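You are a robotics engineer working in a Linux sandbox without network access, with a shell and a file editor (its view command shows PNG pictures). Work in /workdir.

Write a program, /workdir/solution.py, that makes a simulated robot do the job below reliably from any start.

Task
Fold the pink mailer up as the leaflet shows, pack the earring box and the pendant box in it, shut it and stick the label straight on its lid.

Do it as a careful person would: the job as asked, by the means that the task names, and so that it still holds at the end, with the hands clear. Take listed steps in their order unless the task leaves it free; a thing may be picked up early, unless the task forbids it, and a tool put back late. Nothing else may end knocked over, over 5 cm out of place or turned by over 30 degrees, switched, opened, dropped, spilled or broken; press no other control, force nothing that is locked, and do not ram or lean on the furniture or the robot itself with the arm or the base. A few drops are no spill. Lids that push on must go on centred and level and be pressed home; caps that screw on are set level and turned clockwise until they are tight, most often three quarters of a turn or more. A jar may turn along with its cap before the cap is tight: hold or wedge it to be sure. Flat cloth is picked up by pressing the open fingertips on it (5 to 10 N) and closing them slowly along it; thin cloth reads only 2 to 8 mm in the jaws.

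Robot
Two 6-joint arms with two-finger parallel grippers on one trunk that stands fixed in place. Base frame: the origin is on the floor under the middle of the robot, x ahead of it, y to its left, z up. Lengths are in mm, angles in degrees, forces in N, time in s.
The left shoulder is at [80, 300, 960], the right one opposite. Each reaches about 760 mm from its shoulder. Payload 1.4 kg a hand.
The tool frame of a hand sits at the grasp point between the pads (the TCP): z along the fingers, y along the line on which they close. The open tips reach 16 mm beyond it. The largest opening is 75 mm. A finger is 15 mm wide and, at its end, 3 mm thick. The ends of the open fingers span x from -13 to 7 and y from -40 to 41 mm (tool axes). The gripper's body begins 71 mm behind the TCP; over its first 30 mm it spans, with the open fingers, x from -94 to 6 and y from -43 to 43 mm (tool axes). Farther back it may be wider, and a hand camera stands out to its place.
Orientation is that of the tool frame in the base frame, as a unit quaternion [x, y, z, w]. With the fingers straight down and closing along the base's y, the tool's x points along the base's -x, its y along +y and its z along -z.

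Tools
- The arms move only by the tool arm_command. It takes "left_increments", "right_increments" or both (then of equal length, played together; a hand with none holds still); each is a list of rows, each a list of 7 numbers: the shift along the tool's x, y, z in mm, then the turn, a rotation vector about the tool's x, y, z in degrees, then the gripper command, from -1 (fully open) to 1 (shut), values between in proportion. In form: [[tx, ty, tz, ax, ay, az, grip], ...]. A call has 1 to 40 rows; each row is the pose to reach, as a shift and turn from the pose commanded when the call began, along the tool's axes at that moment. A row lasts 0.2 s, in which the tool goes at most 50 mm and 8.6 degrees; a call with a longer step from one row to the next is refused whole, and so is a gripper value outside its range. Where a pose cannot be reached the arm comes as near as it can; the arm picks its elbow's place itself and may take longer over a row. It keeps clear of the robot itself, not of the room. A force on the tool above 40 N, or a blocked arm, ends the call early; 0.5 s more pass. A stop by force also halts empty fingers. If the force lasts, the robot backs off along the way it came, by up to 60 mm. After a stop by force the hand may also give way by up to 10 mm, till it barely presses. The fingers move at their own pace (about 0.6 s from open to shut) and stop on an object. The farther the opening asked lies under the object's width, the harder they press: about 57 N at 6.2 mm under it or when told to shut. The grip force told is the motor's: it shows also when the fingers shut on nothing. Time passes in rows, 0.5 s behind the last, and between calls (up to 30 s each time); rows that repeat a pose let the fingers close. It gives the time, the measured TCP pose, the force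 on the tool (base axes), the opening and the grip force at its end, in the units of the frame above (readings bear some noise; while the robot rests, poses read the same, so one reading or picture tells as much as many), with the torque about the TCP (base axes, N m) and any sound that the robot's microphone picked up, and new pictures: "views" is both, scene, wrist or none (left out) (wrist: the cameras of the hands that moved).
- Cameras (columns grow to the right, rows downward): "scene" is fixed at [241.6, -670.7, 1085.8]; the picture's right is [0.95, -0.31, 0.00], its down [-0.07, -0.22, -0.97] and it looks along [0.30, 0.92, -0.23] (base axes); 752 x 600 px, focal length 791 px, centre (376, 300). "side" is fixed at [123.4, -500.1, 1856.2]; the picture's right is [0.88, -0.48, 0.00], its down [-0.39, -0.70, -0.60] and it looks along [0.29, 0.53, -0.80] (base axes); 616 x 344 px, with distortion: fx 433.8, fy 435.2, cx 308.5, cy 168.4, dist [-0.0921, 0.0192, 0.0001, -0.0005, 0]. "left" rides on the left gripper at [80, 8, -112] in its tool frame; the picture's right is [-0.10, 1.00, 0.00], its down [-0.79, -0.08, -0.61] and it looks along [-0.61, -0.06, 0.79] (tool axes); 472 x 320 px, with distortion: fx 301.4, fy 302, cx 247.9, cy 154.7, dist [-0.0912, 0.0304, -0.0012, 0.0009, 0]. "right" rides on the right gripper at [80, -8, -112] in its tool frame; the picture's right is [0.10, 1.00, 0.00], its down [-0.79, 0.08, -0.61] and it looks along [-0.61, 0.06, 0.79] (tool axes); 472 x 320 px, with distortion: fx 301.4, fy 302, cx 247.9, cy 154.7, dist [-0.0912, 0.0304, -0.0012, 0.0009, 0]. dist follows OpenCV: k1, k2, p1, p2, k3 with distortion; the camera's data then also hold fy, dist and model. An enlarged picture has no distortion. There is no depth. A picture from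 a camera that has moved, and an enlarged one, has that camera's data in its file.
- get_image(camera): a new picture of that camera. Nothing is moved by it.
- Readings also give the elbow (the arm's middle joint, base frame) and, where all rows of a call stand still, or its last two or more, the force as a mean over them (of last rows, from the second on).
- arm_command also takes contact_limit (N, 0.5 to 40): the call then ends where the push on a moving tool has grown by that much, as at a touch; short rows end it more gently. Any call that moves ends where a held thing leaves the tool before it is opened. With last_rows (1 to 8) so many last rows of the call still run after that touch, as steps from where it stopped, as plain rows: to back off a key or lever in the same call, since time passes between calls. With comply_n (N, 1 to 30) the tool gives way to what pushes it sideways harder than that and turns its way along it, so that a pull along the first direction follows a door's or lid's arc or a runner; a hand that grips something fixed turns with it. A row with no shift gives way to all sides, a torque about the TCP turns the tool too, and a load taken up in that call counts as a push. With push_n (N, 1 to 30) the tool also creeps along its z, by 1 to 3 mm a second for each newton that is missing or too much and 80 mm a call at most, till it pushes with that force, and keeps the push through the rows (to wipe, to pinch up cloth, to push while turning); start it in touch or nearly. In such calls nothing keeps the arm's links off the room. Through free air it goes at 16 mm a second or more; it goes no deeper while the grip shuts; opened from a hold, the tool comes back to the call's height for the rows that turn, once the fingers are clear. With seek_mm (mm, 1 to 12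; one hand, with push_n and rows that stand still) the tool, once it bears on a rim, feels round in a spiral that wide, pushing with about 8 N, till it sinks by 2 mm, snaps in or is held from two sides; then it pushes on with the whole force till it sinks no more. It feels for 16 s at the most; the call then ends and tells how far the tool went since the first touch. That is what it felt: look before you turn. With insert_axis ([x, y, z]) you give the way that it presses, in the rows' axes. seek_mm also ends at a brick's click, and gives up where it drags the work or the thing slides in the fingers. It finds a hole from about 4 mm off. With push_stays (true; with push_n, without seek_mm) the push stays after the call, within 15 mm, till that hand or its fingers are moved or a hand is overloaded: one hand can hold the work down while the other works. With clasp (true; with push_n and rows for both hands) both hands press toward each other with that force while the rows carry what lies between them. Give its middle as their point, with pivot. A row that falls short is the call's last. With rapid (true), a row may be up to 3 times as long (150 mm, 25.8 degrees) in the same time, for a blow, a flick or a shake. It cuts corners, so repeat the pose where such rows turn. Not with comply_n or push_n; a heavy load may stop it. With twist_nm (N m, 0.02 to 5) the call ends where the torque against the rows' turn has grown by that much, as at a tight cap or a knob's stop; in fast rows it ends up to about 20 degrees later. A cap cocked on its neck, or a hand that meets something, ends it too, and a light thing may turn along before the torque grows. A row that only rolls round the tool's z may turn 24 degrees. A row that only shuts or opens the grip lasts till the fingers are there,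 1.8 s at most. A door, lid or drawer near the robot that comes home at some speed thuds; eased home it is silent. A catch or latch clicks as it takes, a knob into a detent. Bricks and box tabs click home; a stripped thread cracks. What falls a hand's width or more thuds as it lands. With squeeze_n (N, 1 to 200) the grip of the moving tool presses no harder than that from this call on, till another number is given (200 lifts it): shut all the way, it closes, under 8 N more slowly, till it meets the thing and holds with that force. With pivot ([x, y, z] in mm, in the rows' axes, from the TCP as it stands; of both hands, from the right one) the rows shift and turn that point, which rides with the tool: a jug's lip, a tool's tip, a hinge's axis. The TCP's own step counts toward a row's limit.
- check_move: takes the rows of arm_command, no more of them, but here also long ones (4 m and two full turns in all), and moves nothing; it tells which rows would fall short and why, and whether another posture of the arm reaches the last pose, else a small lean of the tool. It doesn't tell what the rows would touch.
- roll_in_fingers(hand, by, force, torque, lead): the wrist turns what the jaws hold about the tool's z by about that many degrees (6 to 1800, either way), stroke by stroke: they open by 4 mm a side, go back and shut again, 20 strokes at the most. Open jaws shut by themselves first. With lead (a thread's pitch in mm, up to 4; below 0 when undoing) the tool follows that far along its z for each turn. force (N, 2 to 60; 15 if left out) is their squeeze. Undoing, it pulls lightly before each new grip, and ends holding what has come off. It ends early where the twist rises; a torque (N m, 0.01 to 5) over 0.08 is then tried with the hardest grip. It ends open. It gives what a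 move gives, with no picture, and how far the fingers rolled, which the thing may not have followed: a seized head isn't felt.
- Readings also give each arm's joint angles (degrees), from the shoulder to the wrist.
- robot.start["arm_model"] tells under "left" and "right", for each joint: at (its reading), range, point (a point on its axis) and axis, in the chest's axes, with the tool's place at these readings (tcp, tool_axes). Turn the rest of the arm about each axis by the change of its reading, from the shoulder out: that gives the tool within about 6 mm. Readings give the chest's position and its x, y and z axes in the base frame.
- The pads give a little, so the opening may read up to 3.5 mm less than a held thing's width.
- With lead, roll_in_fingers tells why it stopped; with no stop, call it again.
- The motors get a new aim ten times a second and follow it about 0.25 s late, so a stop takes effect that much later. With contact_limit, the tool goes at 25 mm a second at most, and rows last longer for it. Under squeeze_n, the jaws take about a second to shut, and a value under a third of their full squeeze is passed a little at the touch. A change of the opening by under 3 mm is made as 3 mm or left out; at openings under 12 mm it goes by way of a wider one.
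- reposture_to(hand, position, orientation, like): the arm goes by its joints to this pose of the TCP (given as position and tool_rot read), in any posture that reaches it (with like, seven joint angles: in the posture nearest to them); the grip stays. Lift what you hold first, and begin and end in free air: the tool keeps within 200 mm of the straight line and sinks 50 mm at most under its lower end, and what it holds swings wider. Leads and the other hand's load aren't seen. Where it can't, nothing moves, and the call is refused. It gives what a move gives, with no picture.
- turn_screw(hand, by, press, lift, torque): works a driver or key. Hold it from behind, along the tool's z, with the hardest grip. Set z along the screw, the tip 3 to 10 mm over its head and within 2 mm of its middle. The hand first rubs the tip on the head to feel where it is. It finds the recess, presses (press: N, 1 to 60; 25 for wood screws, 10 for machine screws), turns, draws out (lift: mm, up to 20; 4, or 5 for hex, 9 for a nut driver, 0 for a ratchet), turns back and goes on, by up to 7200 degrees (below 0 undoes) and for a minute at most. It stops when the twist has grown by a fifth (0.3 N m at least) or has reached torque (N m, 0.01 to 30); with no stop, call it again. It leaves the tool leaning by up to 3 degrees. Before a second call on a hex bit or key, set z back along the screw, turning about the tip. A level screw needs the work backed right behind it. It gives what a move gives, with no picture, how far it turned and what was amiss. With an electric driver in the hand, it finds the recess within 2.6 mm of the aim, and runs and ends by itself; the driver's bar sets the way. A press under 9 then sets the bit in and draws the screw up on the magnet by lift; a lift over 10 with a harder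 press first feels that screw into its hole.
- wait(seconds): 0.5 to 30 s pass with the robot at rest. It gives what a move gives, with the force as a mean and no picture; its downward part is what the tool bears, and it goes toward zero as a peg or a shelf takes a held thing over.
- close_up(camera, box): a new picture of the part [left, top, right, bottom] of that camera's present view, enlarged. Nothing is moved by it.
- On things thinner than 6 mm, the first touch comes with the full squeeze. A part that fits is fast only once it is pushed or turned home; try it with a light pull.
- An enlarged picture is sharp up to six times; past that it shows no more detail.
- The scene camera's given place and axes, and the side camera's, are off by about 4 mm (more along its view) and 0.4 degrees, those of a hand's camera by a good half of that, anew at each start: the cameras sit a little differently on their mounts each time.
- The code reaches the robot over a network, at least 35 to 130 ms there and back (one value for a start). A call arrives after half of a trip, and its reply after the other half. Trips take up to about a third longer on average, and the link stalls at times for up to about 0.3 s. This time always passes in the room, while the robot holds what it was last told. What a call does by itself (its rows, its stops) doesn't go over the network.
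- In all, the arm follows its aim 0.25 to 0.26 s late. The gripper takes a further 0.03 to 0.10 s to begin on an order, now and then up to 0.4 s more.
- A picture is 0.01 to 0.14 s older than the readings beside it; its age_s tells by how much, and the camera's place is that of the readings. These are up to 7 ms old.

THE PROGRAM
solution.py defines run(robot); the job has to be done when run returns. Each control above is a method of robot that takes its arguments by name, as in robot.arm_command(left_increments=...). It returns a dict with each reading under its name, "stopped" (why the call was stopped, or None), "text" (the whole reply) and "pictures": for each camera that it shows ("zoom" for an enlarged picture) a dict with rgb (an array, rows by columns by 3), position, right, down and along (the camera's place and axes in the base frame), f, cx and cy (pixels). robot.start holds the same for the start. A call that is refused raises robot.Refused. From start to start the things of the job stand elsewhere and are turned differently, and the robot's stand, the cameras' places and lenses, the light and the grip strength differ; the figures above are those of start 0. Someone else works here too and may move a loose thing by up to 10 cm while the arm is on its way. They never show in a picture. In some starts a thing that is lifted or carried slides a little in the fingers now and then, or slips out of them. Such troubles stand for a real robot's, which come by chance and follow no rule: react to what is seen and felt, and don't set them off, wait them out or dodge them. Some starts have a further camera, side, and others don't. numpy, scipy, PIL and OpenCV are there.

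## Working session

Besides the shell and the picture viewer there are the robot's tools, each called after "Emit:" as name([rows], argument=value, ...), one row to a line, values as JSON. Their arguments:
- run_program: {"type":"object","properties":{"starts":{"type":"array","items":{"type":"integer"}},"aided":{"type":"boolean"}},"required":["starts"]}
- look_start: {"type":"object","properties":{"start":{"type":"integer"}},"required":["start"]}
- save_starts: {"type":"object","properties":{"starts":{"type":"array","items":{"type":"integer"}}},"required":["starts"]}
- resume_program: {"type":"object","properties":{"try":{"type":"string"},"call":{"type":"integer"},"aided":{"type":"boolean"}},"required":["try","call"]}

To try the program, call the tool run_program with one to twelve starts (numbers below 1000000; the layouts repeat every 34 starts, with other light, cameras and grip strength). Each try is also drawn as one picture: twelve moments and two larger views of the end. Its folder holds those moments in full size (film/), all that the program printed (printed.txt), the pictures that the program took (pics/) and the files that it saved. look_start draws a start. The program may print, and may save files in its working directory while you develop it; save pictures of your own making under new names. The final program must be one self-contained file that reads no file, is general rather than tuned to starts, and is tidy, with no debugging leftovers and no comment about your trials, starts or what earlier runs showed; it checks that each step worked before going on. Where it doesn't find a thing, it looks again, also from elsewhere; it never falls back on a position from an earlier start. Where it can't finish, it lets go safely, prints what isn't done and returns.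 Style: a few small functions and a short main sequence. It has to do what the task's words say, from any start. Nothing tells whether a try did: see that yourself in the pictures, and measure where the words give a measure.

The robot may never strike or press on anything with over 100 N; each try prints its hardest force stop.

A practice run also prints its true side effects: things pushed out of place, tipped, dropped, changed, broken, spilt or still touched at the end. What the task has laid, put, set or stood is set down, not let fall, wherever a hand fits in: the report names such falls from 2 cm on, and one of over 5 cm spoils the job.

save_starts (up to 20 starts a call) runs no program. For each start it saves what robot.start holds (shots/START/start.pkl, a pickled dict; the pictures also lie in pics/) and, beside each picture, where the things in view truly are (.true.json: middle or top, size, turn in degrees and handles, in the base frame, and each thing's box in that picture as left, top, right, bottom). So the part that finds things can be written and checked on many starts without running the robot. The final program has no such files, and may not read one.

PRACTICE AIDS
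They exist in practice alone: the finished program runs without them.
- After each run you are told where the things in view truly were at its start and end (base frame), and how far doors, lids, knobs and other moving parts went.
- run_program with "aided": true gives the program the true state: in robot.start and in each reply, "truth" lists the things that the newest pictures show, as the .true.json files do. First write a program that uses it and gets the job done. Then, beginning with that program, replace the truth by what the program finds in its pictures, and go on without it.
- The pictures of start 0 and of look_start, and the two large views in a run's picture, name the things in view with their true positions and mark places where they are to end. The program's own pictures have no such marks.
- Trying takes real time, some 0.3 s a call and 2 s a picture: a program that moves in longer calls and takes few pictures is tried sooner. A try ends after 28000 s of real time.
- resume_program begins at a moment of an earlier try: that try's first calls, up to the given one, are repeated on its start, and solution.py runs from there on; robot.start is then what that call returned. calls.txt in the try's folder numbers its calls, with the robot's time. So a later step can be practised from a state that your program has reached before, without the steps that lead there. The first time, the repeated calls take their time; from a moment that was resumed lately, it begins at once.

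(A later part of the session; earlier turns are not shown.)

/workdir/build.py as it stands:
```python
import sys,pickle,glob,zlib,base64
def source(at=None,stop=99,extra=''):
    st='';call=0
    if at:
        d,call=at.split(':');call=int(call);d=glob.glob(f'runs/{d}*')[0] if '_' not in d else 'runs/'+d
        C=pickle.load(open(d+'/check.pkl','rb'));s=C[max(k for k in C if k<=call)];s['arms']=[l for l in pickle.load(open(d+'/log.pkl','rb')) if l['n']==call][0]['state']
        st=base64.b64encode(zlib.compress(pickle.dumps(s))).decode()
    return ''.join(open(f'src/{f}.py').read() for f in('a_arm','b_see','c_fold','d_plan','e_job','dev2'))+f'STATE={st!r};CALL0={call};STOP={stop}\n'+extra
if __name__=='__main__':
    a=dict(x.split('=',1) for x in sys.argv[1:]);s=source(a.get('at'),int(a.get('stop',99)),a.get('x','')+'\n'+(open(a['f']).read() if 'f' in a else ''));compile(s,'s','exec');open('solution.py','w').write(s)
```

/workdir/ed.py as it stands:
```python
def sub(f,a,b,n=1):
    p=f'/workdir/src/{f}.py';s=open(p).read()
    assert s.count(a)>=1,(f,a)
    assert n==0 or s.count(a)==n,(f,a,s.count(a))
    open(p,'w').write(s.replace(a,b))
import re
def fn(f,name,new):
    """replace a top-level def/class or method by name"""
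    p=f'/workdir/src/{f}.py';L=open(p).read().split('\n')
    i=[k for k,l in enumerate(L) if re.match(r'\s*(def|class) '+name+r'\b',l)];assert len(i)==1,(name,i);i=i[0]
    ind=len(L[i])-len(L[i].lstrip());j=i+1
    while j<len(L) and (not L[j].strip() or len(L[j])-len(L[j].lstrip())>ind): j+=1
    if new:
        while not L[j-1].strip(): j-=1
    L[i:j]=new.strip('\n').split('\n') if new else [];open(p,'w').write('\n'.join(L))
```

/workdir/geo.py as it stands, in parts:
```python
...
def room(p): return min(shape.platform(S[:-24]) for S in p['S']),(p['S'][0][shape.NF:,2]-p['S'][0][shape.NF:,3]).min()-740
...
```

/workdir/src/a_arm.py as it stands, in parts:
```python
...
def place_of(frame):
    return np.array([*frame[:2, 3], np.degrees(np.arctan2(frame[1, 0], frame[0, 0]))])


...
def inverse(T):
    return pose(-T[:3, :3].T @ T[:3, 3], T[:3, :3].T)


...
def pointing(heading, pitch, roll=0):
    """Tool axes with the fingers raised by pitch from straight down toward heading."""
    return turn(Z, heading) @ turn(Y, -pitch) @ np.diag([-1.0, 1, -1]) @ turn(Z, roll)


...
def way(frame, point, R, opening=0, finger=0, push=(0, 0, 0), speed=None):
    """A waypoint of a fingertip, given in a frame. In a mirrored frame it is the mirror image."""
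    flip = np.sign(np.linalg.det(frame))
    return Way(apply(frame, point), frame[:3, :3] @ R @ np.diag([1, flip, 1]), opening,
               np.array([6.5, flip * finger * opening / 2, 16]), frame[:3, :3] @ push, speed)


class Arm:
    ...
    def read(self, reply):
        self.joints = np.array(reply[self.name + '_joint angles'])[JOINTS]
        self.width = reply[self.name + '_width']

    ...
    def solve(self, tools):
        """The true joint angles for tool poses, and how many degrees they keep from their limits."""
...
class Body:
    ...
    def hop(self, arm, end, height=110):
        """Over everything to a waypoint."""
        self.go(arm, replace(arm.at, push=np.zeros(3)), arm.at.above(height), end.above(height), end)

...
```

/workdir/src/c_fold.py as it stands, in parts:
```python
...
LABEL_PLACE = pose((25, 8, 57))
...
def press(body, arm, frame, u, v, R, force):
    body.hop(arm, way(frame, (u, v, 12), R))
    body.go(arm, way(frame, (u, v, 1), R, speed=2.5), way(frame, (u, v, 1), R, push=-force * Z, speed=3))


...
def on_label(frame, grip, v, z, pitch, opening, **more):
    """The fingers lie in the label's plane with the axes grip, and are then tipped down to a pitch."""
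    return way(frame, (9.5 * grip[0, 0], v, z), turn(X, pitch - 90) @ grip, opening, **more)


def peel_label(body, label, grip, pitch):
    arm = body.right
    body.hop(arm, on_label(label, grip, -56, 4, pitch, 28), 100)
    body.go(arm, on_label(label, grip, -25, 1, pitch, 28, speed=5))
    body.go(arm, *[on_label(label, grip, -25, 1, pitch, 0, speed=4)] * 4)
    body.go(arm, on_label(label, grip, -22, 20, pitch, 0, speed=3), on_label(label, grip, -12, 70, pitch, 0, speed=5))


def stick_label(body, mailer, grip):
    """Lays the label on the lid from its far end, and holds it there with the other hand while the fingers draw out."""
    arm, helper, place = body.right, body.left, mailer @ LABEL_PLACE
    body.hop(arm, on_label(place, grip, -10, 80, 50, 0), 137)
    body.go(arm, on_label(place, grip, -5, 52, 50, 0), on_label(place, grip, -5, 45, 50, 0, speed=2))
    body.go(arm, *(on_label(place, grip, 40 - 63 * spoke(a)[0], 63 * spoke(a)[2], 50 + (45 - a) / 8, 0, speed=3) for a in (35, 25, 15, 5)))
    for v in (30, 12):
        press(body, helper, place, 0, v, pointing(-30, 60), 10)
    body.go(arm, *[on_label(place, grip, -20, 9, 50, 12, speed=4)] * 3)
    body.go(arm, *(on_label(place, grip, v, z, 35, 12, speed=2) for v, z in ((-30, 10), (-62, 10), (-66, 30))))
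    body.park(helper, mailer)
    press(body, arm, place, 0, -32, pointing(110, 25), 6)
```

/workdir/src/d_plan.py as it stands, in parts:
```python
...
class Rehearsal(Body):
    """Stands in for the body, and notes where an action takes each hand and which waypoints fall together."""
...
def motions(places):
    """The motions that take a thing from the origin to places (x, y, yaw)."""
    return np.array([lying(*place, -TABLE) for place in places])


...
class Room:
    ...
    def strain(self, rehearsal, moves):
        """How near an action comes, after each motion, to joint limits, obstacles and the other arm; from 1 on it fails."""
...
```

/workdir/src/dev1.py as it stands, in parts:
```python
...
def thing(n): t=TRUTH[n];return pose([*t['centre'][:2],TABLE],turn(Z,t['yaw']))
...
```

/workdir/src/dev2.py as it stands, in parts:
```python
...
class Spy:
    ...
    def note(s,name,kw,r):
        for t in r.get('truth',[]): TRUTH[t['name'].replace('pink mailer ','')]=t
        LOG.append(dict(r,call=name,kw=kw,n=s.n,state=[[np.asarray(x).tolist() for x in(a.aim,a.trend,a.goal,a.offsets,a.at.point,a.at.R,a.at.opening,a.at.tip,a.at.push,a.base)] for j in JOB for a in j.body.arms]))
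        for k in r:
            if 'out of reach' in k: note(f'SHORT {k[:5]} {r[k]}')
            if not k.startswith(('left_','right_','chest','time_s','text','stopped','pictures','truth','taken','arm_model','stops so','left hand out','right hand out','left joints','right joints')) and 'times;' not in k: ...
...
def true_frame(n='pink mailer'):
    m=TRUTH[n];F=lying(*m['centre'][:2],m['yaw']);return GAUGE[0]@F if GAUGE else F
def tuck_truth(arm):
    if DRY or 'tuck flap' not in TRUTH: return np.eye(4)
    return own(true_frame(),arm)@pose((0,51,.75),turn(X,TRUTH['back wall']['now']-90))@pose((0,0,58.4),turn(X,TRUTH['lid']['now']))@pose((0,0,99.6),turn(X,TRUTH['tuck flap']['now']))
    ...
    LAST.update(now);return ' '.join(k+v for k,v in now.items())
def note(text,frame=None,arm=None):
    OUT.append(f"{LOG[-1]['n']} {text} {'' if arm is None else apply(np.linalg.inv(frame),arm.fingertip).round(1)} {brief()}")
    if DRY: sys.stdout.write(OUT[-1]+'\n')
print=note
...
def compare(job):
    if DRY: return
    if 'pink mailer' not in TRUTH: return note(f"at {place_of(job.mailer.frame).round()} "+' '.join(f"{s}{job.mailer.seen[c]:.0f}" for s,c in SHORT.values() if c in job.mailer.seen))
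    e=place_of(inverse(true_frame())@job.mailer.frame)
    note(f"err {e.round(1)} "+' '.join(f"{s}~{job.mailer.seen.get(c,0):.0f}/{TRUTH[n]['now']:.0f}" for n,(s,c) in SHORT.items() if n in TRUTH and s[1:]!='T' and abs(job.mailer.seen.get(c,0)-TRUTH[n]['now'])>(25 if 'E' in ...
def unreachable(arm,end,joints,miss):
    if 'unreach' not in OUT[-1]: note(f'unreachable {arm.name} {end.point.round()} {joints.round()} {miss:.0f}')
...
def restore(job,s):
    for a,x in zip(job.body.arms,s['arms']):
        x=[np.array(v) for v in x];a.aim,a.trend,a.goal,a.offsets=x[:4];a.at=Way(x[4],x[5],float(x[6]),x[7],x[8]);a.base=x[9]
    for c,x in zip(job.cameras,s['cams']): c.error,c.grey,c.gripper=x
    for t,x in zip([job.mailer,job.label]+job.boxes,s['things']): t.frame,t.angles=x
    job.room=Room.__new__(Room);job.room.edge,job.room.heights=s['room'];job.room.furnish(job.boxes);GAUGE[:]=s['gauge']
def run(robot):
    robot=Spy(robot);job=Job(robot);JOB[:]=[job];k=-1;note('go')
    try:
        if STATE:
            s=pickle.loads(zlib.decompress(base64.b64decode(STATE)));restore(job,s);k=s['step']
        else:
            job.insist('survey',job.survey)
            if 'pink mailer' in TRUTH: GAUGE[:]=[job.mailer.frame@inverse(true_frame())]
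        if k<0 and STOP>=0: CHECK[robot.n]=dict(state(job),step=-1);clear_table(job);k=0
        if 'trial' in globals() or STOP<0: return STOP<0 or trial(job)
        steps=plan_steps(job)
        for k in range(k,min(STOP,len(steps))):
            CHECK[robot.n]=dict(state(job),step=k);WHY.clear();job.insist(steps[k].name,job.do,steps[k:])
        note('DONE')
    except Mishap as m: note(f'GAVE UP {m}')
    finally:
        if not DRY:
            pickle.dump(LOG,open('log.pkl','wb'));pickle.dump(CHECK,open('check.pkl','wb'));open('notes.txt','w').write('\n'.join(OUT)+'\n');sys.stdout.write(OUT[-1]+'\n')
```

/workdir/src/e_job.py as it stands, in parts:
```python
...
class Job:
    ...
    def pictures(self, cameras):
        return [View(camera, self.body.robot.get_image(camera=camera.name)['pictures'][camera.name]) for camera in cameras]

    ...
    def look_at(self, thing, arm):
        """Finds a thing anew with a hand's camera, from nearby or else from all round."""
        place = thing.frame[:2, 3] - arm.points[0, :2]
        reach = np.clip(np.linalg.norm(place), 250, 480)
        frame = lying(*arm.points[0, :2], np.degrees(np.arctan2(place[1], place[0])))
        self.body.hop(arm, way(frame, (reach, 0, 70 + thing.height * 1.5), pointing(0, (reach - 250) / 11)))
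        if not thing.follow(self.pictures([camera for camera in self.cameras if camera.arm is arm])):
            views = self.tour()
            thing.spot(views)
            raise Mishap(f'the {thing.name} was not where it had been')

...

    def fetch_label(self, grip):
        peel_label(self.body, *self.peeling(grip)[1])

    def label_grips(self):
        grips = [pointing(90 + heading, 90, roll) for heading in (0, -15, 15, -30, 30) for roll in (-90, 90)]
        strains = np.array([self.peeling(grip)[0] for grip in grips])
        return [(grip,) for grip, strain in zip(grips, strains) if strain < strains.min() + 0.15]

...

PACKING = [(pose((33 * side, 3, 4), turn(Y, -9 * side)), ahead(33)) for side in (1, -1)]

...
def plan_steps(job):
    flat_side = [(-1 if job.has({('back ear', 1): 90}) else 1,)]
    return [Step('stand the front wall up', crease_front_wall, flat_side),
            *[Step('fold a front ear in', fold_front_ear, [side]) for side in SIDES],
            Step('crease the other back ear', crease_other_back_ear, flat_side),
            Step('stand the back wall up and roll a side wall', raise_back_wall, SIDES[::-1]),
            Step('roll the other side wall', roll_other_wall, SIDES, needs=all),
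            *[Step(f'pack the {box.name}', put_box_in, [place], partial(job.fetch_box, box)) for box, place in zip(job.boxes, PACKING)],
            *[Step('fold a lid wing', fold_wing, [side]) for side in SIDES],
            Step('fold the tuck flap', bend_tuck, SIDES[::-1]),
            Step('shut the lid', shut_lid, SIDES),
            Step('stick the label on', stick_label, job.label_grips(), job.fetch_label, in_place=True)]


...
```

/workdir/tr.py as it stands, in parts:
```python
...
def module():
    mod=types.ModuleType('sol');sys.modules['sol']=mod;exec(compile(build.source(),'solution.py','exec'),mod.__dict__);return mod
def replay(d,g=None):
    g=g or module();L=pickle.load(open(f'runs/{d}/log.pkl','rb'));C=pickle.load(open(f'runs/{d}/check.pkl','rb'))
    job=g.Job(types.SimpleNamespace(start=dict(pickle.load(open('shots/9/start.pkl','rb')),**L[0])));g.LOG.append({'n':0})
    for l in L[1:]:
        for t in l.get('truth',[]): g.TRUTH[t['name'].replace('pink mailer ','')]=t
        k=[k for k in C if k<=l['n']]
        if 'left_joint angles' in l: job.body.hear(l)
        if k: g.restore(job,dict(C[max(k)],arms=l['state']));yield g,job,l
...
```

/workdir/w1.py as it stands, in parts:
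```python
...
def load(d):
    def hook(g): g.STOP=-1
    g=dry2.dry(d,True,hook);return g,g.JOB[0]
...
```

Emit:
resume_program(try="083_start9", call=347, aided=true)

```text
start 9: the program ran to its end; ended at 934 s after 46 calls; force stops 0; side effects: mailer lid is still touched; mailer flap is still touched; picture: runs/084_start9/film.png
truly, at the start (base frame, mm): pink mailer middle [398.0, 17.0, 741.0], turned -76.0 degrees; earring box middle [448.0, 272.0, 749.0], turned 8.0 degrees; pink mailer inside top [402.0, 18.0, 742.0], turned -76.0 degrees; pendant box middle [369.0, 354.0, 749.0], turned 118.0 degrees; label middle [578.0, -217.0, 802.0], turned -81.0 degrees; black clay slug middle [435.0, -420.0, 747.0], turned -90.0 degrees; white clay slug middle [435.0, -485.0, 747.0], turned -90.0 degrees; pink mailer left inner wall middle [355.0, 183.0, 741.0], turned to -0.0 degrees (shut 90.0, open 0.0); pink mailer left front ear middle [297.0, 95.0, 741.0], turned to -0.0 degrees (shut 90.0, open 0.0); pink mailer left wall top middle [363.0, 154.0, 741.0], turned to -0.0 degrees (shut 90.0, open 0.0); pink mailer left outer wall middle [370.0, 124.0, 741.0], turned to -0.0 degrees (shut 90.0, open 0.0); purple clay slug middle [505.0, -425.0, 747.0], turned -90.0 degrees; pink clay slug middle [505.0, -490.0, 747.0], turned -90.0 degrees; pink mailer left back ear middle [449.0, 134.0, 741.0], turned to 0.0 degrees (shut 90.0, open 0.0); pink mailer front wall middle [321.0, -3.0, 741.0], turned to 0.0 degrees (shut 90.0, open 0.0); daisy clay bead middle [435.0, 370.0, 748.0], turned -90.0 degrees
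truly, at the end (base frame, mm): pink mailer middle [163.0, -127.0, 890.0], turned -170.0 degrees; earring box middle [201.0, -134.0, 856.0], turned -76.0 degrees; pink mailer inside top [165.0, -130.0, 891.0], turned -170.0 degrees; pendant box middle [172.0, -130.0, 896.0], turned 10.0 degrees; label middle [578.0, -217.0, 802.0], turned -81.0 degrees; pink mailer tuck flap middle [280.0, -144.0, 966.0], turned to 172.0 degrees (shut 90.0, open 0.0); pink mailer lid middle [262.0, -152.0, 953.0], turned to -1.4 degrees (shut 90.0, open 0.0); pink mailer right lid wing middle [218.0, -138.0, 1013.0], turned to 88.6 degrees (shut 90.0, open 0.0); pink mailer left lid wing middle [300.0, -124.0, 890.0], turned to 80.5 degrees (shut 90.0, open 0.0); pink mailer back wall middle [199.0, -169.0, 909.0], turned to 89.9 degrees (shut 90.0, open 0.0); pink mailer right wall top middle [166.0, -120.0, 988.0], turned to 85.7 degrees (shut 90.0, open 0.0); pink mailer left wall top middle [252.0, -106.0, 857.0], turned to 96.7 degrees (shut 90.0, open 0.0); pink mailer right back ear middle [149.0, -155.0, 972.0], turned to 89.4 degrees (shut 90.0, open 0.0); pink mailer right inner wall middle [145.0, -127.0, 970.0], turned to 93.5 degrees (shut 90.0, open 0.0); pink mailer left inner wall middle [228.0, -113.0, 843.0], turned to 82.5 degrees (shut 90.0, open 0.0); pink mailer right outer wall middle [142.0, -127.0, 974.0], turned to 89.5 degrees (shut 90.0, open 0.0)
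truly, parts that move: pink mailer left inner wall turns from 90 (shut) to 0 (open) degrees: -0 at the start, -0 to 91.1 on the way, 82.5 at the end; pink mailer left front ear turns from 90 (shut) to 0 (open) degrees: -0 at the start, -0 to -0 on the way, -0 at the end; pink mailer left wall top turns from 90 (shut) to 0 (open) degrees: -0 at the start, -0 to 97.7 on the way, 96.7 at the end; pink mailer left outer wall turns from 90 (shut) to 0 (open) degrees: -0 at the start, -0 to 90.4 on the way, 89.6 at the end; pink mailer left back ear turns from 90 (shut) to 0 (open) degrees: 0 at the start, 0 to 89.9 on the way, 89.5 at the end; pink mailer front wall turns from 90 (shut) to 0 (open) degrees: 0 at the start, 0 to 90.4 on the way, 90.1 at the end; pink mailer left lid wing turns from 90 (shut) to 0 (open) degrees: 0.3 at the start, 0.3 to 172 on the way, 80.5 at the end; pink mailer right front ear turns from 90 (shut) to 0 (open) degrees: 91 at the start, 89.4 to 91 on the way, 89.4 at the end
393 GAVE UP shut the lid
```

```bash
cd /workdir; cat runs/084_start9/notes.txt
```

```text
347 go  lBE89 lO90 lT89 lI90 lW88 rFE89 rBE89 rO90 rT86 rI93 rW89
347 room here 0.56 best 0.00 of 1044  M360,9,-90
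347 slide left [392.  -8. -91.] [362.   7. -91.]  
359 fit pink 495 10  F90 B90 Lid-3 Tk41 lW78 M355,7,-90
359 err [-2.4  1.  -0.4] lW~86/78  
359 shut the lid 0.00 [1]  
363 (6, 60) [-3.5  1.8 31.6] Lid9 Tk55
364 (16, 76) [-4.3  2.4 49.5] Tk88
365 (20, 96) [-1.9  1.8 48. ] Tk105
366 (22, 114) [-1.7  2.4 46.5] Lid13 Tk119 M356,7,-94
368 (40, 118) [-1.2  2.4 49.1] Lid23 Tk130
369 (55, 118) [-4.2  1.  54.6] Lid26 Tk133 lT97 lI82 M353,7,-94
370 (70, 116) [-6.   3.2 55. ] Tk140 M356,13,-96
371 (80, 108) [-5.5 -0.  58.3] Tk127 M363,21,-97
373 shut  Tk160 M360,24,-93
374 stopped in row 9 (right hand): the held thing left the tool; the commanded pose is now the measured one  Lid5 M310,17,-85
380 fit pink 386 515  Lid-1 Tk172 M271,-217,-148
380 fit pink 426 241  
393 fit pink 389 294  M163,-130,-169
393 fit pink 235 147  
393 shut the lid: the mailer is not clear to see  
393 GAVE UP shut the lid  
```

```bash
cd /workdir && python - <<'E'
from ed import *
sub('dev2',"restore(job,s);k=s['step']","restore(job,s);k=s['step'];job.mailer.frame=true_frame() if s['stale'] else job.mailer.frame")
s=open('build.py').read().replace(";s['arms']=",";s['stale']=call not in C;s['arms']=");open('build.py','w').write(s)
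E
python build.py at=083_start9:347 x="TRIES=1"
```

```text
(no output)
```

Emit:
resume_program(try="083_start9", call=347, aided=true)

```text
start 9: the program crashed; ended at 837 s after 0 calls; force stops 0; side effects: none; picture: runs/085_start9/film.png
truly, at the start (base frame, mm): pink mailer middle [398.0, 17.0, 741.0], turned -76.0 degrees; earring box middle [448.0, 272.0, 749.0], turned 8.0 degrees; pink mailer inside top [402.0, 18.0, 742.0], turned -76.0 degrees; pendant box middle [369.0, 354.0, 749.0], turned 118.0 degrees; label middle [578.0, -217.0, 802.0], turned -81.0 degrees; black clay slug middle [435.0, -420.0, 747.0], turned -90.0 degrees; white clay slug middle [435.0, -485.0, 747.0], turned -90.0 degrees; pink mailer left inner wall middle [355.0, 183.0, 741.0], turned to -0.0 degrees (shut 90.0, open 0.0); pink mailer left front ear middle [297.0, 95.0, 741.0], turned to -0.0 degrees (shut 90.0, open 0.0); pink mailer left wall top middle [363.0, 154.0, 741.0], turned to -0.0 degrees (shut 90.0, open 0.0); pink mailer left outer wall middle [370.0, 124.0, 741.0], turned to -0.0 degrees (shut 90.0, open 0.0); purple clay slug middle [505.0, -425.0, 747.0], turned -90.0 degrees; pink clay slug middle [505.0, -490.0, 747.0], turned -90.0 degrees; pink mailer left back ear middle [449.0, 134.0, 741.0], turned to 0.0 degrees (shut 90.0, open 0.0); pink mailer front wall middle [321.0, -3.0, 741.0], turned to 0.0 degrees (shut 90.0, open 0.0); daisy clay bead middle [435.0, 370.0, 748.0], turned -90.0 degrees
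truly, at the end (base frame, mm): pink mailer middle [362.0, 9.0, 741.0], turned -91.0 degrees; earring box middle [363.0, 42.0, 751.0], turned 0.0 degrees; pendant box middle [361.0, -22.0, 751.0], turned 89.0 degrees; label middle [578.0, -217.0, 802.0], turned -81.0 degrees; pink mailer right lid wing middle [394.0, -65.0, 851.0], turned to 88.7 degrees (shut 90.0, open 0.0); pink mailer left lid wing middle [397.0, 81.0, 851.0], turned to 88.2 degrees (shut 90.0, open 0.0); pink mailer right wall top middle [360.0, -70.0, 799.0], turned to 85.9 degrees (shut 90.0, open 0.0); pink mailer left wall top middle [363.0, 88.0, 799.0], turned to 89.1 degrees (shut 90.0, open 0.0); pink mailer right outer wall middle [360.0, -72.0, 770.0], turned to 89.5 degrees (shut 90.0, open 0.0); pink mailer left outer wall middle [363.0, 90.0, 770.0], turned to 89.5 degrees (shut 90.0, open 0.0); pink mailer right inner wall middle [360.0, -67.0, 771.0], turned to 93.4 degrees (shut 90.0, open 0.0); pink mailer left inner wall middle [363.0, 85.0, 771.0], turned to 90.1 degrees (shut 90.0, open 0.0); pink mailer left back ear middle [392.0, 87.0, 768.0], turned to 89.4 degrees (shut 90.0, open 0.0); daisy clay bead middle [435.0, 370.0, 748.0], turned -90.0 degrees; pink mailer tuck flap middle [402.0, 8.0, 917.0], turned to 49.4 degrees (shut 90.0, open 0.0); pink mailer lid middle [417.0, 8.0, 849.0], turned to -3.9 degrees (shut 90.0, open 0.0)
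truly, parts that move: pink mailer left inner wall turns from 90 (shut) to 0 (open) degrees: -0 at the start, -0 to 90.1 on the way, 90.1 at the end; pink mailer left front ear turns from 90 (shut) to 0 (open) degrees: -0 at the start, -0 to -0 on the way, -0 at the end; pink mailer left wall top turns from 90 (shut) to 0 (open) degrees: -0 at the start, -0 to 89.1 on the way, 89.1 at the end; pink mailer left outer wall turns from 90 (shut) to 0 (open) degrees: -0 at the start, -0 to 89.5 on the way, 89.5 at the end; pink mailer left back ear turns from 90 (shut) to 0 (open) degrees: 0 at the start, 0 to 89.4 on the way, 89.4 at the end; pink mailer front wall turns from 90 (shut) to 0 (open) degrees: 0 at the start, 0 to 0 on the way, 0 at the end; pink mailer right lid wing turns from 90 (shut) to 0 (open) degrees: 88.7 at the start, 88.7 to 88.7 on the way, 88.7 at the end; pink mailer left lid wing turns from 90 (shut) to 0 (open) degrees: 88.2 at the start, 88.2 to 88.2 on the way, 88.2 at the end
347 go  Lid-4 Tk49 lBE89 lO90 lT89 lI90 lW88 rO90 rT86 rI93 rW89
Traceback (most recent call last):
  File "solution.py", line 1404, in run
    CHECK[robot.n]=dict(state(job),step=k);WHY.clear();job.insist(steps[k].name,job.do,steps[k:])
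                                                       ~~~~~~~~~~^^^^^^^^^^^^^^^^^^^^^^^^^^^^^^^^
  File "solution.py", line 1307, in insist
    return action(*arguments)
  File "solution.py", line 1234, in do
    if not self.open_variants(step):
           ~~~~~~~~~~~~~~~~~~^^^^^^
  File "solution.py", line 1190, in open_variants
    rehearsals = [(variant, Rehearsal(self.body, step.action, ORIGIN, *variant)) for variant in step.variants]
                            ~~~~~~~~~^^^^^^^^^^^^^^^^^^^^^^^^^^^^^^^^^^^^^^^^^^
  File "solution.py", line 966, in __init__
    self.result = action(self, *arguments)
                  ~~~~~~^^^^^^^^^^^^^^^^^^
  File "solution.py", line 890, in shut_lid
    body.note(stage[:2], tuck_truth(arm), arm)
                         ~~~~~~~~~~^^^^^
  File "solution.py", line 1367, in tuck_truth
    return own(true_frame(),arm)@pose((0,51,.75),turn(X,TRUTH['back wall']['now']-90))@pose((0,0,58.4),turn(X,TRUTH['lid']['now']))@pose((0,0,99.6),turn(X,TRUTH['tuck flap']['now']))
                                                        ~~~~~^^^^^^^^^^^^^
KeyError: 'back wall'
```

```bash
cd /workdir; cat runs/085_start9/notes.txt
```

```text
347 go  Lid-4 Tk49 lBE89 lO90 lT89 lI90 lW88 rO90 rT86 rI93 rW89
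```

```bash
cd /workdir && python - <<'E'
from ed import *
sub('dev2',"TRUTH['back wall']['now']-90","TRUTH.get('back wall',{'now':90})['now']-90")
sub('dev2',"if DRY or 'tuck flap' not in TRUTH:","if DRY or 'tuck flap' not in TRUTH or 'lid' not in TRUTH:")
E
python build.py at=083_start9:347 x="TRIES=1"
```

```text
(no output)
```

Emit:
resume_program(try="083_start9", call=347, aided=true)

```text
start 9: the program ran to its end; ended at 882 s after 20 calls; force stops 0; side effects: none; picture: runs/086_start9/film.png
truly, at the start (base frame, mm): pink mailer middle [398.0, 17.0, 741.0], turned -76.0 degrees; earring box middle [448.0, 272.0, 749.0], turned 8.0 degrees; pink mailer inside top [402.0, 18.0, 742.0], turned -76.0 degrees; pendant box middle [369.0, 354.0, 749.0], turned 118.0 degrees; label middle [578.0, -217.0, 802.0], turned -81.0 degrees; black clay slug middle [435.0, -420.0, 747.0], turned -90.0 degrees; white clay slug middle [435.0, -485.0, 747.0], turned -90.0 degrees; pink mailer left inner wall middle [355.0, 183.0, 741.0], turned to -0.0 degrees (shut 90.0, open 0.0); pink mailer left front ear middle [297.0, 95.0, 741.0], turned to -0.0 degrees (shut 90.0, open 0.0); pink mailer left wall top middle [363.0, 154.0, 741.0], turned to -0.0 degrees (shut 90.0, open 0.0); pink mailer left outer wall middle [370.0, 124.0, 741.0], turned to -0.0 degrees (shut 90.0, open 0.0); purple clay slug middle [505.0, -425.0, 747.0], turned -90.0 degrees; pink clay slug middle [505.0, -490.0, 747.0], turned -90.0 degrees; pink mailer left back ear middle [449.0, 134.0, 741.0], turned to 0.0 degrees (shut 90.0, open 0.0); pink mailer front wall middle [321.0, -3.0, 741.0], turned to 0.0 degrees (shut 90.0, open 0.0); daisy clay bead middle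 [435.0, 370.0, 748.0], turned -90.0 degrees
truly, at the end (base frame, mm): pink mailer middle [370.0, 8.0, 741.0], turned -96.0 degrees; earring box middle [375.0, 42.0, 751.0], turned -5.0 degrees; pendant box middle [368.0, -22.0, 751.0], turned 84.0 degrees; label middle [578.0, -217.0, 802.0], turned -81.0 degrees; pink mailer right wall top middle [363.0, -70.0, 799.0], turned to 85.8 degrees (shut 90.0, open 0.0); pink mailer left wall top middle [378.0, 87.0, 799.0], turned to 89.1 degrees (shut 90.0, open 0.0); pink mailer left front ear middle [349.0, 89.0, 769.0], turned to 89.4 degrees (shut 90.0, open 0.0); pink mailer right outer wall middle [363.0, -72.0, 770.0], turned to 89.5 degrees (shut 90.0, open 0.0); pink mailer right lid wing middle [363.0, -64.0, 775.0], turned to 89.0 degrees (shut 90.0, open 0.0); pink mailer right inner wall middle [363.0, -67.0, 771.0], turned to 93.4 degrees (shut 90.0, open 0.0); pink mailer left outer wall middle [378.0, 89.0, 770.0], turned to 89.5 degrees (shut 90.0, open 0.0); pink mailer left inner wall middle [378.0, 84.0, 771.0], turned to 90.2 degrees (shut 90.0, open 0.0); pink mailer left lid wing middle [377.0, 80.0, 775.0], turned to 91.3 degrees (shut 90.0, open 0.0); daisy clay bead middle [435.0, 370.0, 748.0], turned -90.0 degrees; brass spacer bead middle [435.0, 430.0, 744.0], turned -90.0 degrees; pink mailer lid middle [371.0, 8.0, 797.0], turned to 91.4 degrees (shut 90.0, open 0.0)
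truly, parts that move: pink mailer left inner wall turns from 90 (shut) to 0 (open) degrees: -0 at the start, -0 to 90.2 on the way, 90.2 at the end; pink mailer left front ear turns from 90 (shut) to 0 (open) degrees: -0 at the start, -0 to 89.4 on the way, 89.4 at the end; pink mailer left wall top turns from 90 (shut) to 0 (open) degrees: -0 at the start, -0 to 89.1 on the way, 89.1 at the end; pink mailer left outer wall turns from 90 (shut) to 0 (open) degrees: -0 at the start, -0 to 89.5 on the way, 89.5 at the end; pink mailer left back ear turns from 90 (shut) to 0 (open) degrees: 0 at the start, 0 to 89.5 on the way, 89.5 at the end; pink mailer front wall turns from 90 (shut) to 0 (open) degrees: 0 at the start, 0 to 90.1 on the way, 89.4 at the end; pink mailer right lid wing turns from 90 (shut) to 0 (open) degrees: 88.7 at the start, 88.7 to 89 on the way, 89 at the end; pink mailer left lid wing turns from 90 (shut) to 0 (open) degrees: 88.2 at the start, 88.2 to 91.5 on the way, 91.3 at the end
367 GAVE UP stick the label on
```

```bash
cd /workdir; cat runs/086_start9/notes.txt
```

```text
347 go  Lid-4 Tk49 lBE89 lO90 lT89 lI90 lW88 rO90 rT86 rI93 rW89
347 shut the lid 0.00 [1]  M360,9,-90
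351 (6, 60) [ 0.5  1.7 31.9] F90 B90 Lid9 Tk57
352 (16, 76) [ 0.4  2.3 49.3] Tk88
353 (20, 96) [ 0.3  1.8 49.3] Tk104
354 (22, 114) [ 2.2  3.3 44.6] Lid15 Tk120 lW92 M362,10,-94
356 (40, 118) [ 2.5  1.6 44.9] Lid30 Tk127 M359,10,-95
357 (55, 118) [ 2.6  1.1 36.7] Lid51 Tk123
358 (70, 116) [ 2.9  1.6 28.1] Lid70 Tk119
359 (80, 108) [ 2.8  2.5 20.9] Lid76 Tk110 M367,8,-95
361 shut  Lid91 Tk88
367 fit pink 541 1  lFE89
367 err [ 0.1  1.4 -0.3]   
367 stick the label on 3.21 []  
367 stick the label on: there is no room for it  
367 GAVE UP stick the label on  
```

```bash
cd /workdir && cat w1.py; cat > w6.py <<'E'
"""state of a run at a checkpoint, offline"""
import tr,pickle,types,numpy as np
def at(d,call=None):
    g=tr.module();g.DRY=True;last=None
    for g,job,l in tr.replay(d,g):
        if l['n']==call: break
    return g,job
def why(g,job,action,variant,places):
    r=g.Rehearsal(job.body,action,g.ORIGIN,*variant);g.WHY.clear();s=job.room.strain(r,g.motions(places))
    for i,p in enumerate(places): print(np.round(p),'%.2f'%s[i],*[w[0]+str([int(x[i]) for x in w[1:]]) for w in g.WHY])
    return r
def joints(g,r,place):
    for arm,ways in r.ways.items():
        for w in ways:
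            q,m=arm.solve(g.motions([place])[0]@w.tool);print(arm.name[0],(w.point-(0,0,740)).round(),q.round(),'%.0f'%m)
E
python - <<'E'
from w6 import *
g,job=at('086_start9',367)
G=job.label_grips();print(len(G),[x[0].round(1).tolist() for x in G][:2]);p=g.place_of(job.mailer.frame)
for v in G: r=why(g,job,g.stick_label,v,[p,(362,7,-91)])
r=why(g,job,g.stick_label,G[0],[p]);joints(g,r,p);print(job.body.left.low,job.body.left.high)
E
```

```text
import sys,numpy as np,dry2
def load(d):
    def hook(g): g.STOP=-1
    g=dry2.dry(d,True,hook);return g,g.JOB[0]
def why(g,job,action,*a):
    g.WHY.clear();s=job.room.strain(g.Rehearsal(job.body,action,*a),g.UNMOVED)[0]
    return s,' '.join(w[0]+':'+','.join('%.0f'%x[0] for x in w[1:]) for w in g.WHY)
if __name__=='__main__':
    g,job=load('071_start8');print(g.place_of(job.mailer.frame))
    st=g.plan_steps(job)
    R=sorted((why(g,job,g.crease_back_ear,job.mailer.frame,*v),v) for v in st[0].variants)
    for r in R[:25]: print(r)
    g,job=load('071_start29')
    for x in(500,520,540,560):
      for y in(-50,0,50):
        for s in(1,-1): print(x,y,s,why(g,job,g.crease_front_wall,g.lying(x,y,-90),s),job.room.crowding(job.mailer,g.motions([(x,y,-90)])))
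8 [[[1.0, -0.0, 0.0], [-0.0, -0.0, 1.0], [-0.0, -1.0, -0.0]], [[-1.0, -0.0, 0.0], [0.0, 0.0, 1.0], [-0.0, 1.0, -0.0]]]
[370.   7. -96.] 3.21 l[-2, 119] r[38, 32] a[29]
[362   7 -91] 0.00 l[12, 111] r[40, 25] a[29]
[370.   7. -96.] 77.74 l[-2, 119] r[-37, 25] a[45]
[362   7 -91] 54.71 l[12, 111] r[-30, 22] a[45]
[370.   7. -96.] 3.27 l[-2, 119] r[33, 42] a[22]
[362   7 -91] 0.06 l[12, 111] r[33, 29] a[22]
[370.   7. -96.] 143.13 l[-2, 119] r[-53, 29] a[34]
[362   7 -91] 106.91 l[12, 111] r[-45, 24] a[34]
[370.   7. -96.] 3.21 l[-2, 119] r[39, 29] a[33]
[362   7 -91] 0.00 l[12, 111] r[34, 24] a[33]
[370.   7. -96.] 40.70 l[-2, 119] r[-24, 25] a[57]
[362   7 -91] 24.47 l[12, 111] r[-18, 25] a[57]
[370.   7. -96.] 204.20 l[-2, 119] r[-64, 35] a[27]
[362   7 -91] 193.33 l[12, 111] r[-63, 29] a[27]
[370.   7. -96.] 3.21 l[-2, 119] r[25, 29] a[42]
[362   7 -91] 0.00 l[12, 111] r[22, 26] a[42]
[370.   7. -96.] 3.21 l[-2, 119] r[38, 32] a[29]
l [ 25.  38. 110.] [  26.   65.   45.   88.   31. -110.] -3
l [25. 38. 69.] [  26.   67.   50.   81.   31. -109.] 4
l [25. 38. 58.] [  26.   68.   51.   79.   31. -109.] 6
l [25. 38. 58.] [  26.   68.   51.   79.   31. -109.] 6
l [ 25.  20. 110.] [  27.   59.   58.   81.   30. -108.] 4
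l [25. 20. 69.] [  27.   62.   61.   74.   30. -108.] 11
l [25. 20. 58.] [  27.   63.   62.   72.   30. -108.] 11
l [25. 20. 58.] [  27.   63.   62.   72.   30. -108.] 11
r [ 34.  -2. 137.] [ 63.  26. 110.  20. 135. -31.] 45
r [ 34.  -2. 137.] [ 63.  26. 110.  20. 135. -31.] 45
r [ 34.   3. 109.] [ 62.  30. 112.  14. 135. -32.] 45
r [ 34.   3. 102.] [ 62.  31. 113.  13. 135. -32.] 45
r [34. -4. 93.] [ 63.  32. 114.  10. 136. -31.] 43
r [34. -9. 84.] [ 65.  34. 115.   8. 138. -30.] 42
r [ 34. -13.  73.] [ 66.  36. 116.   5. 139. -30.] 40
r [ 34. -15.  62.] [ 66.  38. 117.   2. 141. -29.] 39
r [ 34. -12.  66.] [ 64.  36. 115.   8. 136. -29.] 44
r [ 34. -12.  66.] [ 64.  36. 115.   8. 136. -29.] 44
r [ 34. -12.  66.] [ 64.  36. 115.   8. 136. -29.] 44
r [ 34. -22.  67.] [ 61.  33. 108.  23. 121. -28.] 58
r [ 34. -54.  67.] [ 65.  32. 111.  25. 122. -23.] 57
r [ 34. -58.  87.] [ 66.  29. 110.  29. 123. -22.] 57
r [ 25. -24. 110.] [ 47.  22. 106.  31. 103.  30.] 57
r [ 25. -24.  69.] [ 47.  26. 110.  23. 103.  30.] 64
r [ 25. -24.  58.] [ 47.  27. 111.  21. 103.  30.] 63
r [ 25. -24.  58.] [ 47.  27. 111.  21. 103.  30.] 63
[-148.  -88.   33.  -88.    2. -118.] [173. 118. 175.  88. 178. 118.]
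```

```bash
cd /workdir && python - <<'E'
from ed import *
sub('c_fold',"def stick_label(body, mailer, grip):","def stick_label(body, mailer, R, grip):")
sub('c_fold',"press(body, helper, place, 0, v, pointing(-30, 60), 10)","press(body, helper, place, 0, v, R, 10)")
sub('e_job',"return [(grip,) for grip, strain in zip(grips, strains) if strain < strains.min() + 0.15]","return [grip for grip, strain in zip(grips, strains) if strain < strains.min() + 0.15]")
sub('e_job',"job.label_grips(), job.fetch_label","list(product(LABEL_PRESSES, job.label_grips())), job.fetch_label")
sub('e_job',"PACKING = [","LABEL_PRESSES = [pointing(-25, 56), pointing(-8, 62)]\nPACKING = [")
E
python - <<'E'
from w6 import *
g,job=at('086_start9',367)
G=job.label_grips()
P=[(x,y,a) for x in(340,380,420,460) for y in(0,60) for a in(-100,-85,-70)]
print(P)
for h,p in((-30,60),(-25,56),(-15,58),(-8,62),(0,62),(10,65),(-30,45),(-15,45)):
    r=g.Rehearsal(job.body,g.stick_label,g.ORIGIN,g.pointing(h,p),G[0]);g.WHY.clear();s=job.room.strain(r,g.motions(P))
    print(h,p,'arms',g.WHY[-1][1].min().round(),g.WHY[0][1].round().astype(int))
E
python - <<'E'
import pickle,cv2,numpy as np
L=pickle.load(open('/workdir/runs/083_start9/log.pkl','rb'))
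I=[l['pictures']['left']['rgb'] for l in L if l['n'] in(210,225,249)]
cv2.imwrite('/workdir/v/a.png',np.hstack(I)[...,::-1])
E
```

```text
[(340, 0, -100), (340, 0, -85), (340, 0, -70), (340, 60, -100), (340, 60, -85), (340, 60, -70), (380, 0, -100), (380, 0, -85), (380, 0, -70), (380, 60, -100), (380, 60, -85), (380, 60, -70), (420, 0, -100), (420, 0, -85), (420, 0, -70), (420, 60, -100), (420, 60, -85), (420, 60, -70), (460, 0, -100), (460, 0, -85), (460, 0, -70), (460, 60, -100), (460, 60, -85), (460, 60, -70)]
-30 60 arms -20.0 [ -1  27  31  -6  18  28 -24  23  30 -22  12  28 -25   4  29 -33  -2  27 -27 -19  23 -34 -19  25]
-25 56 arms -21.0 [ 15  32  37   7  30  34   0  31  36  -3  26  33 -19  21  35 -24  15  33 -19 -19  31 -25 -17  32]
-15 58 arms 1.0 [ 29  33  42  23  30  37  26  32  41  18  30  36   9  31  39   5  30  35 -19  23  38 -19  27  34]
-8 62 arms 16.0 [26 34 43 25 29 38 26 32 43 25 28 37 25 31 42 23 28 36  1 30 40  6 27 35]
0 62 arms 9.0 [30 40 39 27 34 33 29 38 48 26 33 42 28 37 49 26 32 43 27 35 47 26 31 42]
10 65 arms -3.0 [35 39 34 29 33 26 33 46 41 28 39 35 31 44 47 27 38 45 30 42 53 26 36 50]
-30 45 arms -24.0 [ 11  33  46  10  29  43  -4  23  45  -1  20  41 -19   5  33 -22   9  33 -19 -19   9 -22 -19  20]
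-15 45 arms -5.0 [ 35  46  53  31  44  49  25  45  52  22  43  48   8  33  50  12  34  47 -19  10  34 -19  21  41]
```

View /workdir/v/a.png

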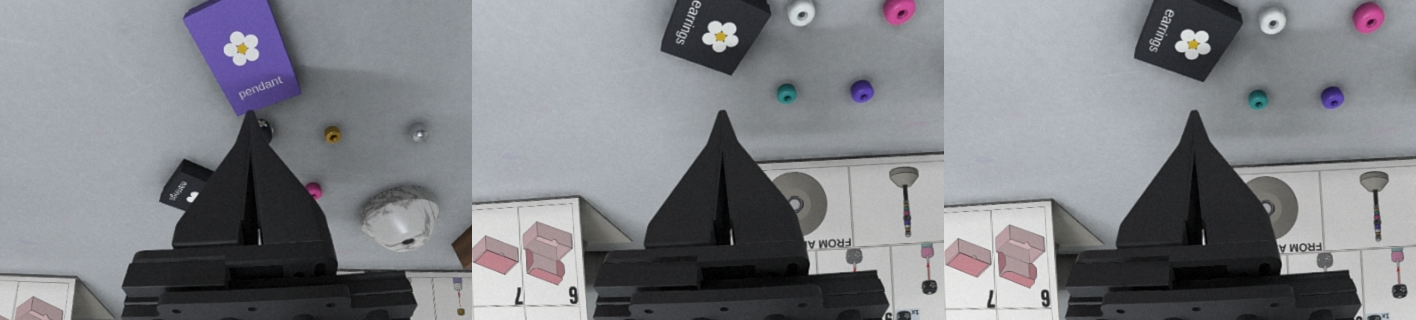

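```bash
cd /workdir && python - <<'E'
from ed import *
sub('c_fold',"def stick_label(body, mailer, R, grip):","def stick_label(body, mailer, grip):")
sub('c_fold',"press(body, helper, place, 0, v, R, 10)","press(body, helper, place, 0, v, pointing(-10, 62), 10)")
sub('e_job',"return [grip for grip, strain in zip(grips, strains) if strain < strains.min() + 0.15]","return [(grip,) for grip, strain in zip(grips, strains) if strain < strains.min() + 0.15]")
sub('e_job',"list(product(LABEL_PRESSES, job.label_grips())), job.fetch_label","job.label_grips(), job.fetch_label")
sub('e_job',"LABEL_PRESSES = [pointing(-25, 56), pointing(-8, 62)]\n","")
sub('e_job',"reach = np.clip(np.linalg.norm(place), 250, 480)","reach = np.clip(np.linalg.norm(place) - 35, 230, 480)")
sub('e_job',"way(frame, (reach, 0, 70 + thing.height * 1.5), pointing(0, (reach - 250) / 11))","way(frame, (reach, -70 * arm.side, 80 + thing.height), pointing(0, (reach - 230) / 11))")
sub('e_job',"""    def fetch_label(self, grip):
""","""    def fetch_label(self, grip):
        self.look_at(self.label, self.body.right)
""")
sub('c_fold',"""on_label(label, grip, -12, 70, pitch, 0, speed=5))
""","""on_label(label, grip, -12, 70, pitch, 0, speed=5))
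    body.note('peeled %.1f' % arm.width)
""")
sub('c_fold',"""    body.hop(arm, on_label(place, grip, -10, 80, 50, 0), 137)
""","""    body.hop(arm, on_label(place, grip, -10, 80, 50, 0), 137)
    body.note('SNAP')
""")
sub('dev2',"""def note(text,frame=None,arm=None):
""","""def note(text,frame=None,arm=None):
    if text=='SNAP': JOB[0].pictures(JOB[0].cameras)
""")
sub('dev2',"""    e=place_of(inverse(true_frame())@job.mailer.frame)
""","""    e=place_of(inverse(true_frame())@job.mailer.frame)
    if 'label' in TRUTH and abs((p:=place_of(inverse(true_frame()@LABEL_PLACE)@true_frame('label')))[:2]).max()<70: note(f"label {p.round(1)} z{TRUTH['label']['centre'][2]}")
""")
E
python build.py at=086_start9:367 x="TRIES=1"
```

```text
(no output)
```

Emit:
resume_program(try="086_start9", call=367, aided=true)

```text
start 9: the program ran to its end; ended at 976 s after 39 calls; force stops 0; side effects: none; picture: runs/087_start9/film.png
truly, at the start (base frame, mm): pink mailer middle [398.0, 17.0, 741.0], turned -76.0 degrees; earring box middle [448.0, 272.0, 749.0], turned 8.0 degrees; pink mailer inside top [402.0, 18.0, 742.0], turned -76.0 degrees; pendant box middle [369.0, 354.0, 749.0], turned 118.0 degrees; label middle [578.0, -217.0, 802.0], turned -81.0 degrees; black clay slug middle [435.0, -420.0, 747.0], turned -90.0 degrees; white clay slug middle [435.0, -485.0, 747.0], turned -90.0 degrees; pink mailer left inner wall middle [355.0, 183.0, 741.0], turned to -0.0 degrees (shut 90.0, open 0.0); pink mailer left front ear middle [297.0, 95.0, 741.0], turned to -0.0 degrees (shut 90.0, open 0.0); pink mailer left wall top middle [363.0, 154.0, 741.0], turned to -0.0 degrees (shut 90.0, open 0.0); pink mailer left outer wall middle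 [370.0, 124.0, 741.0], turned to -0.0 degrees (shut 90.0, open 0.0); purple clay slug middle [505.0, -425.0, 747.0], turned -90.0 degrees; pink clay slug middle [505.0, -490.0, 747.0], turned -90.0 degrees; pink mailer left back ear middle [449.0, 134.0, 741.0], turned to 0.0 degrees (shut 90.0, open 0.0); pink mailer front wall middle [321.0, -3.0, 741.0], turned to 0.0 degrees (shut 90.0, open 0.0); daisy clay bead middle [435.0, 370.0, 748.0], turned -90.0 degrees
truly, at the end (base frame, mm): pink mailer middle [370.0, 9.0, 741.0], turned -95.0 degrees; earring box middle [374.0, 42.0, 751.0], turned -5.0 degrees; pendant box middle [367.0, -22.0, 751.0], turned 85.0 degrees; label middle [384.0, -19.0, 799.0], turned -94.0 degrees; pink mailer right wall top middle [362.0, -70.0, 799.0], turned to 85.8 degrees (shut 90.0, open 0.0); pink mailer left wall top middle [377.0, 87.0, 799.0], turned to 89.1 degrees (shut 90.0, open 0.0); pink mailer right lid wing middle [363.0, -64.0, 775.0], turned to 89.0 degrees (shut 90.0, open 0.0); pink mailer left lid wing middle [376.0, 80.0, 775.0], turned to 91.3 degrees (shut 90.0, open 0.0); pink mailer right outer wall middle [362.0, -72.0, 770.0], turned to 89.5 degrees (shut 90.0, open 0.0); pink mailer right inner wall middle [363.0, -67.0, 771.0], turned to 93.5 degrees (shut 90.0, open 0.0); pink mailer left outer wall middle [377.0, 89.0, 770.0], turned to 89.5 degrees (shut 90.0, open 0.0); pink mailer left inner wall middle [377.0, 84.0, 771.0], turned to 90.2 degrees (shut 90.0, open 0.0); pink mailer lid middle [370.0, 9.0, 797.0], turned to 91.5 degrees (shut 90.0, open 0.0); pink mailer front wall middle [319.0, 13.0, 770.0], turned to 89.5 degrees (shut 90.0, open 0.0); pink mailer tuck flap middle [321.0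, 13.0, 769.0], turned to 88.1 degrees (shut 90.0, open 0.0); pink mailer back wall middle [420.0, 4.0, 770.0], turned to 90.9 degrees (shut 90.0, open 0.0)
truly, parts that move: pink mailer left inner wall turns from 90 (shut) to 0 (open) degrees: -0 at the start, -0 to 90.2 on the way, 90.2 at the end; pink mailer left front ear turns from 90 (shut) to 0 (open) degrees: -0 at the start, -0 to 89.4 on the way, 89.4 at the end; pink mailer left wall top turns from 90 (shut) to 0 (open) degrees: -0 at the start, -0 to 89.1 on the way, 89.1 at the end; pink mailer left outer wall turns from 90 (shut) to 0 (open) degrees: -0 at the start, -0 to 89.5 on the way, 89.5 at the end; pink mailer left back ear turns from 90 (shut) to 0 (open) degrees: 0 at the start, 0 to 89.5 on the way, 89.5 at the end; pink mailer front wall turns from 90 (shut) to 0 (open) degrees: 0 at the start, 0 to 90.1 on the way, 89.5 at the end; pink mailer right lid wing turns from 90 (shut) to 0 (open) degrees: 88.7 at the start, 88.7 to 89 on the way, 89 at the end; pink mailer left lid wing turns from 90 (shut) to 0 (open) degrees: 88.2 at the start, 88.2 to 91.5 on the way, 91.3 at the end
406 GAVE UP stick the label on
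```

```bash
cd /workdir; cat runs/087_start9/notes.txt
```

```text
367 go  Lid91 lBE90 lO90 lT89 lI90 lW91 rO90 rT86 rI93 rW89
367 stick the label on 0.00 []  M368,8,-95
369 fit labe 153 0  
373 peeled 0.2  
377 SNAP  F89 B91 Tk88 lFE89 rFE89
393 fit pink 444 175  
393 fit pink 444 174  
406 fit pink 859 307  
406 fit pink 859 306  
406 stick the label on: the mailer is not clear to see  
406 GAVE UP stick the label on  
```

```bash
cd /workdir && cat > pv.py <<'E'
"""python pv.py RUN n n n : montage of pictures by call number"""
import pickle,cv2,numpy as np,sys
L=pickle.load(open(f'/workdir/runs/{sys.argv[1]}/log.pkl','rb'));N=[int(x) for x in sys.argv[2:]]
I=[]
for l in L:
    if l['n'] in N:
        for k,p in l.get('pictures',{}).items():
            im=np.ascontiguousarray(p['rgb']);im=cv2.resize(im,(472,320)) if k!='scene' else cv2.resize(im[140:600,20:698],(472,320));cv2.putText(im,str(l['n']),(4,16),0,.6,(255,255,0),2);I.append(im)
I+=[0*I[0]]*(-len(I)%3)
cv2.imwrite('/workdir/v/a.png',np.vstack([np.hstack(I[i:i+3]) for i in range(0,len(I),3)])[...,::-1])
E
python pv.py 087_start9 369 375 376 377 391 392 393
```

```text
(no output)
```

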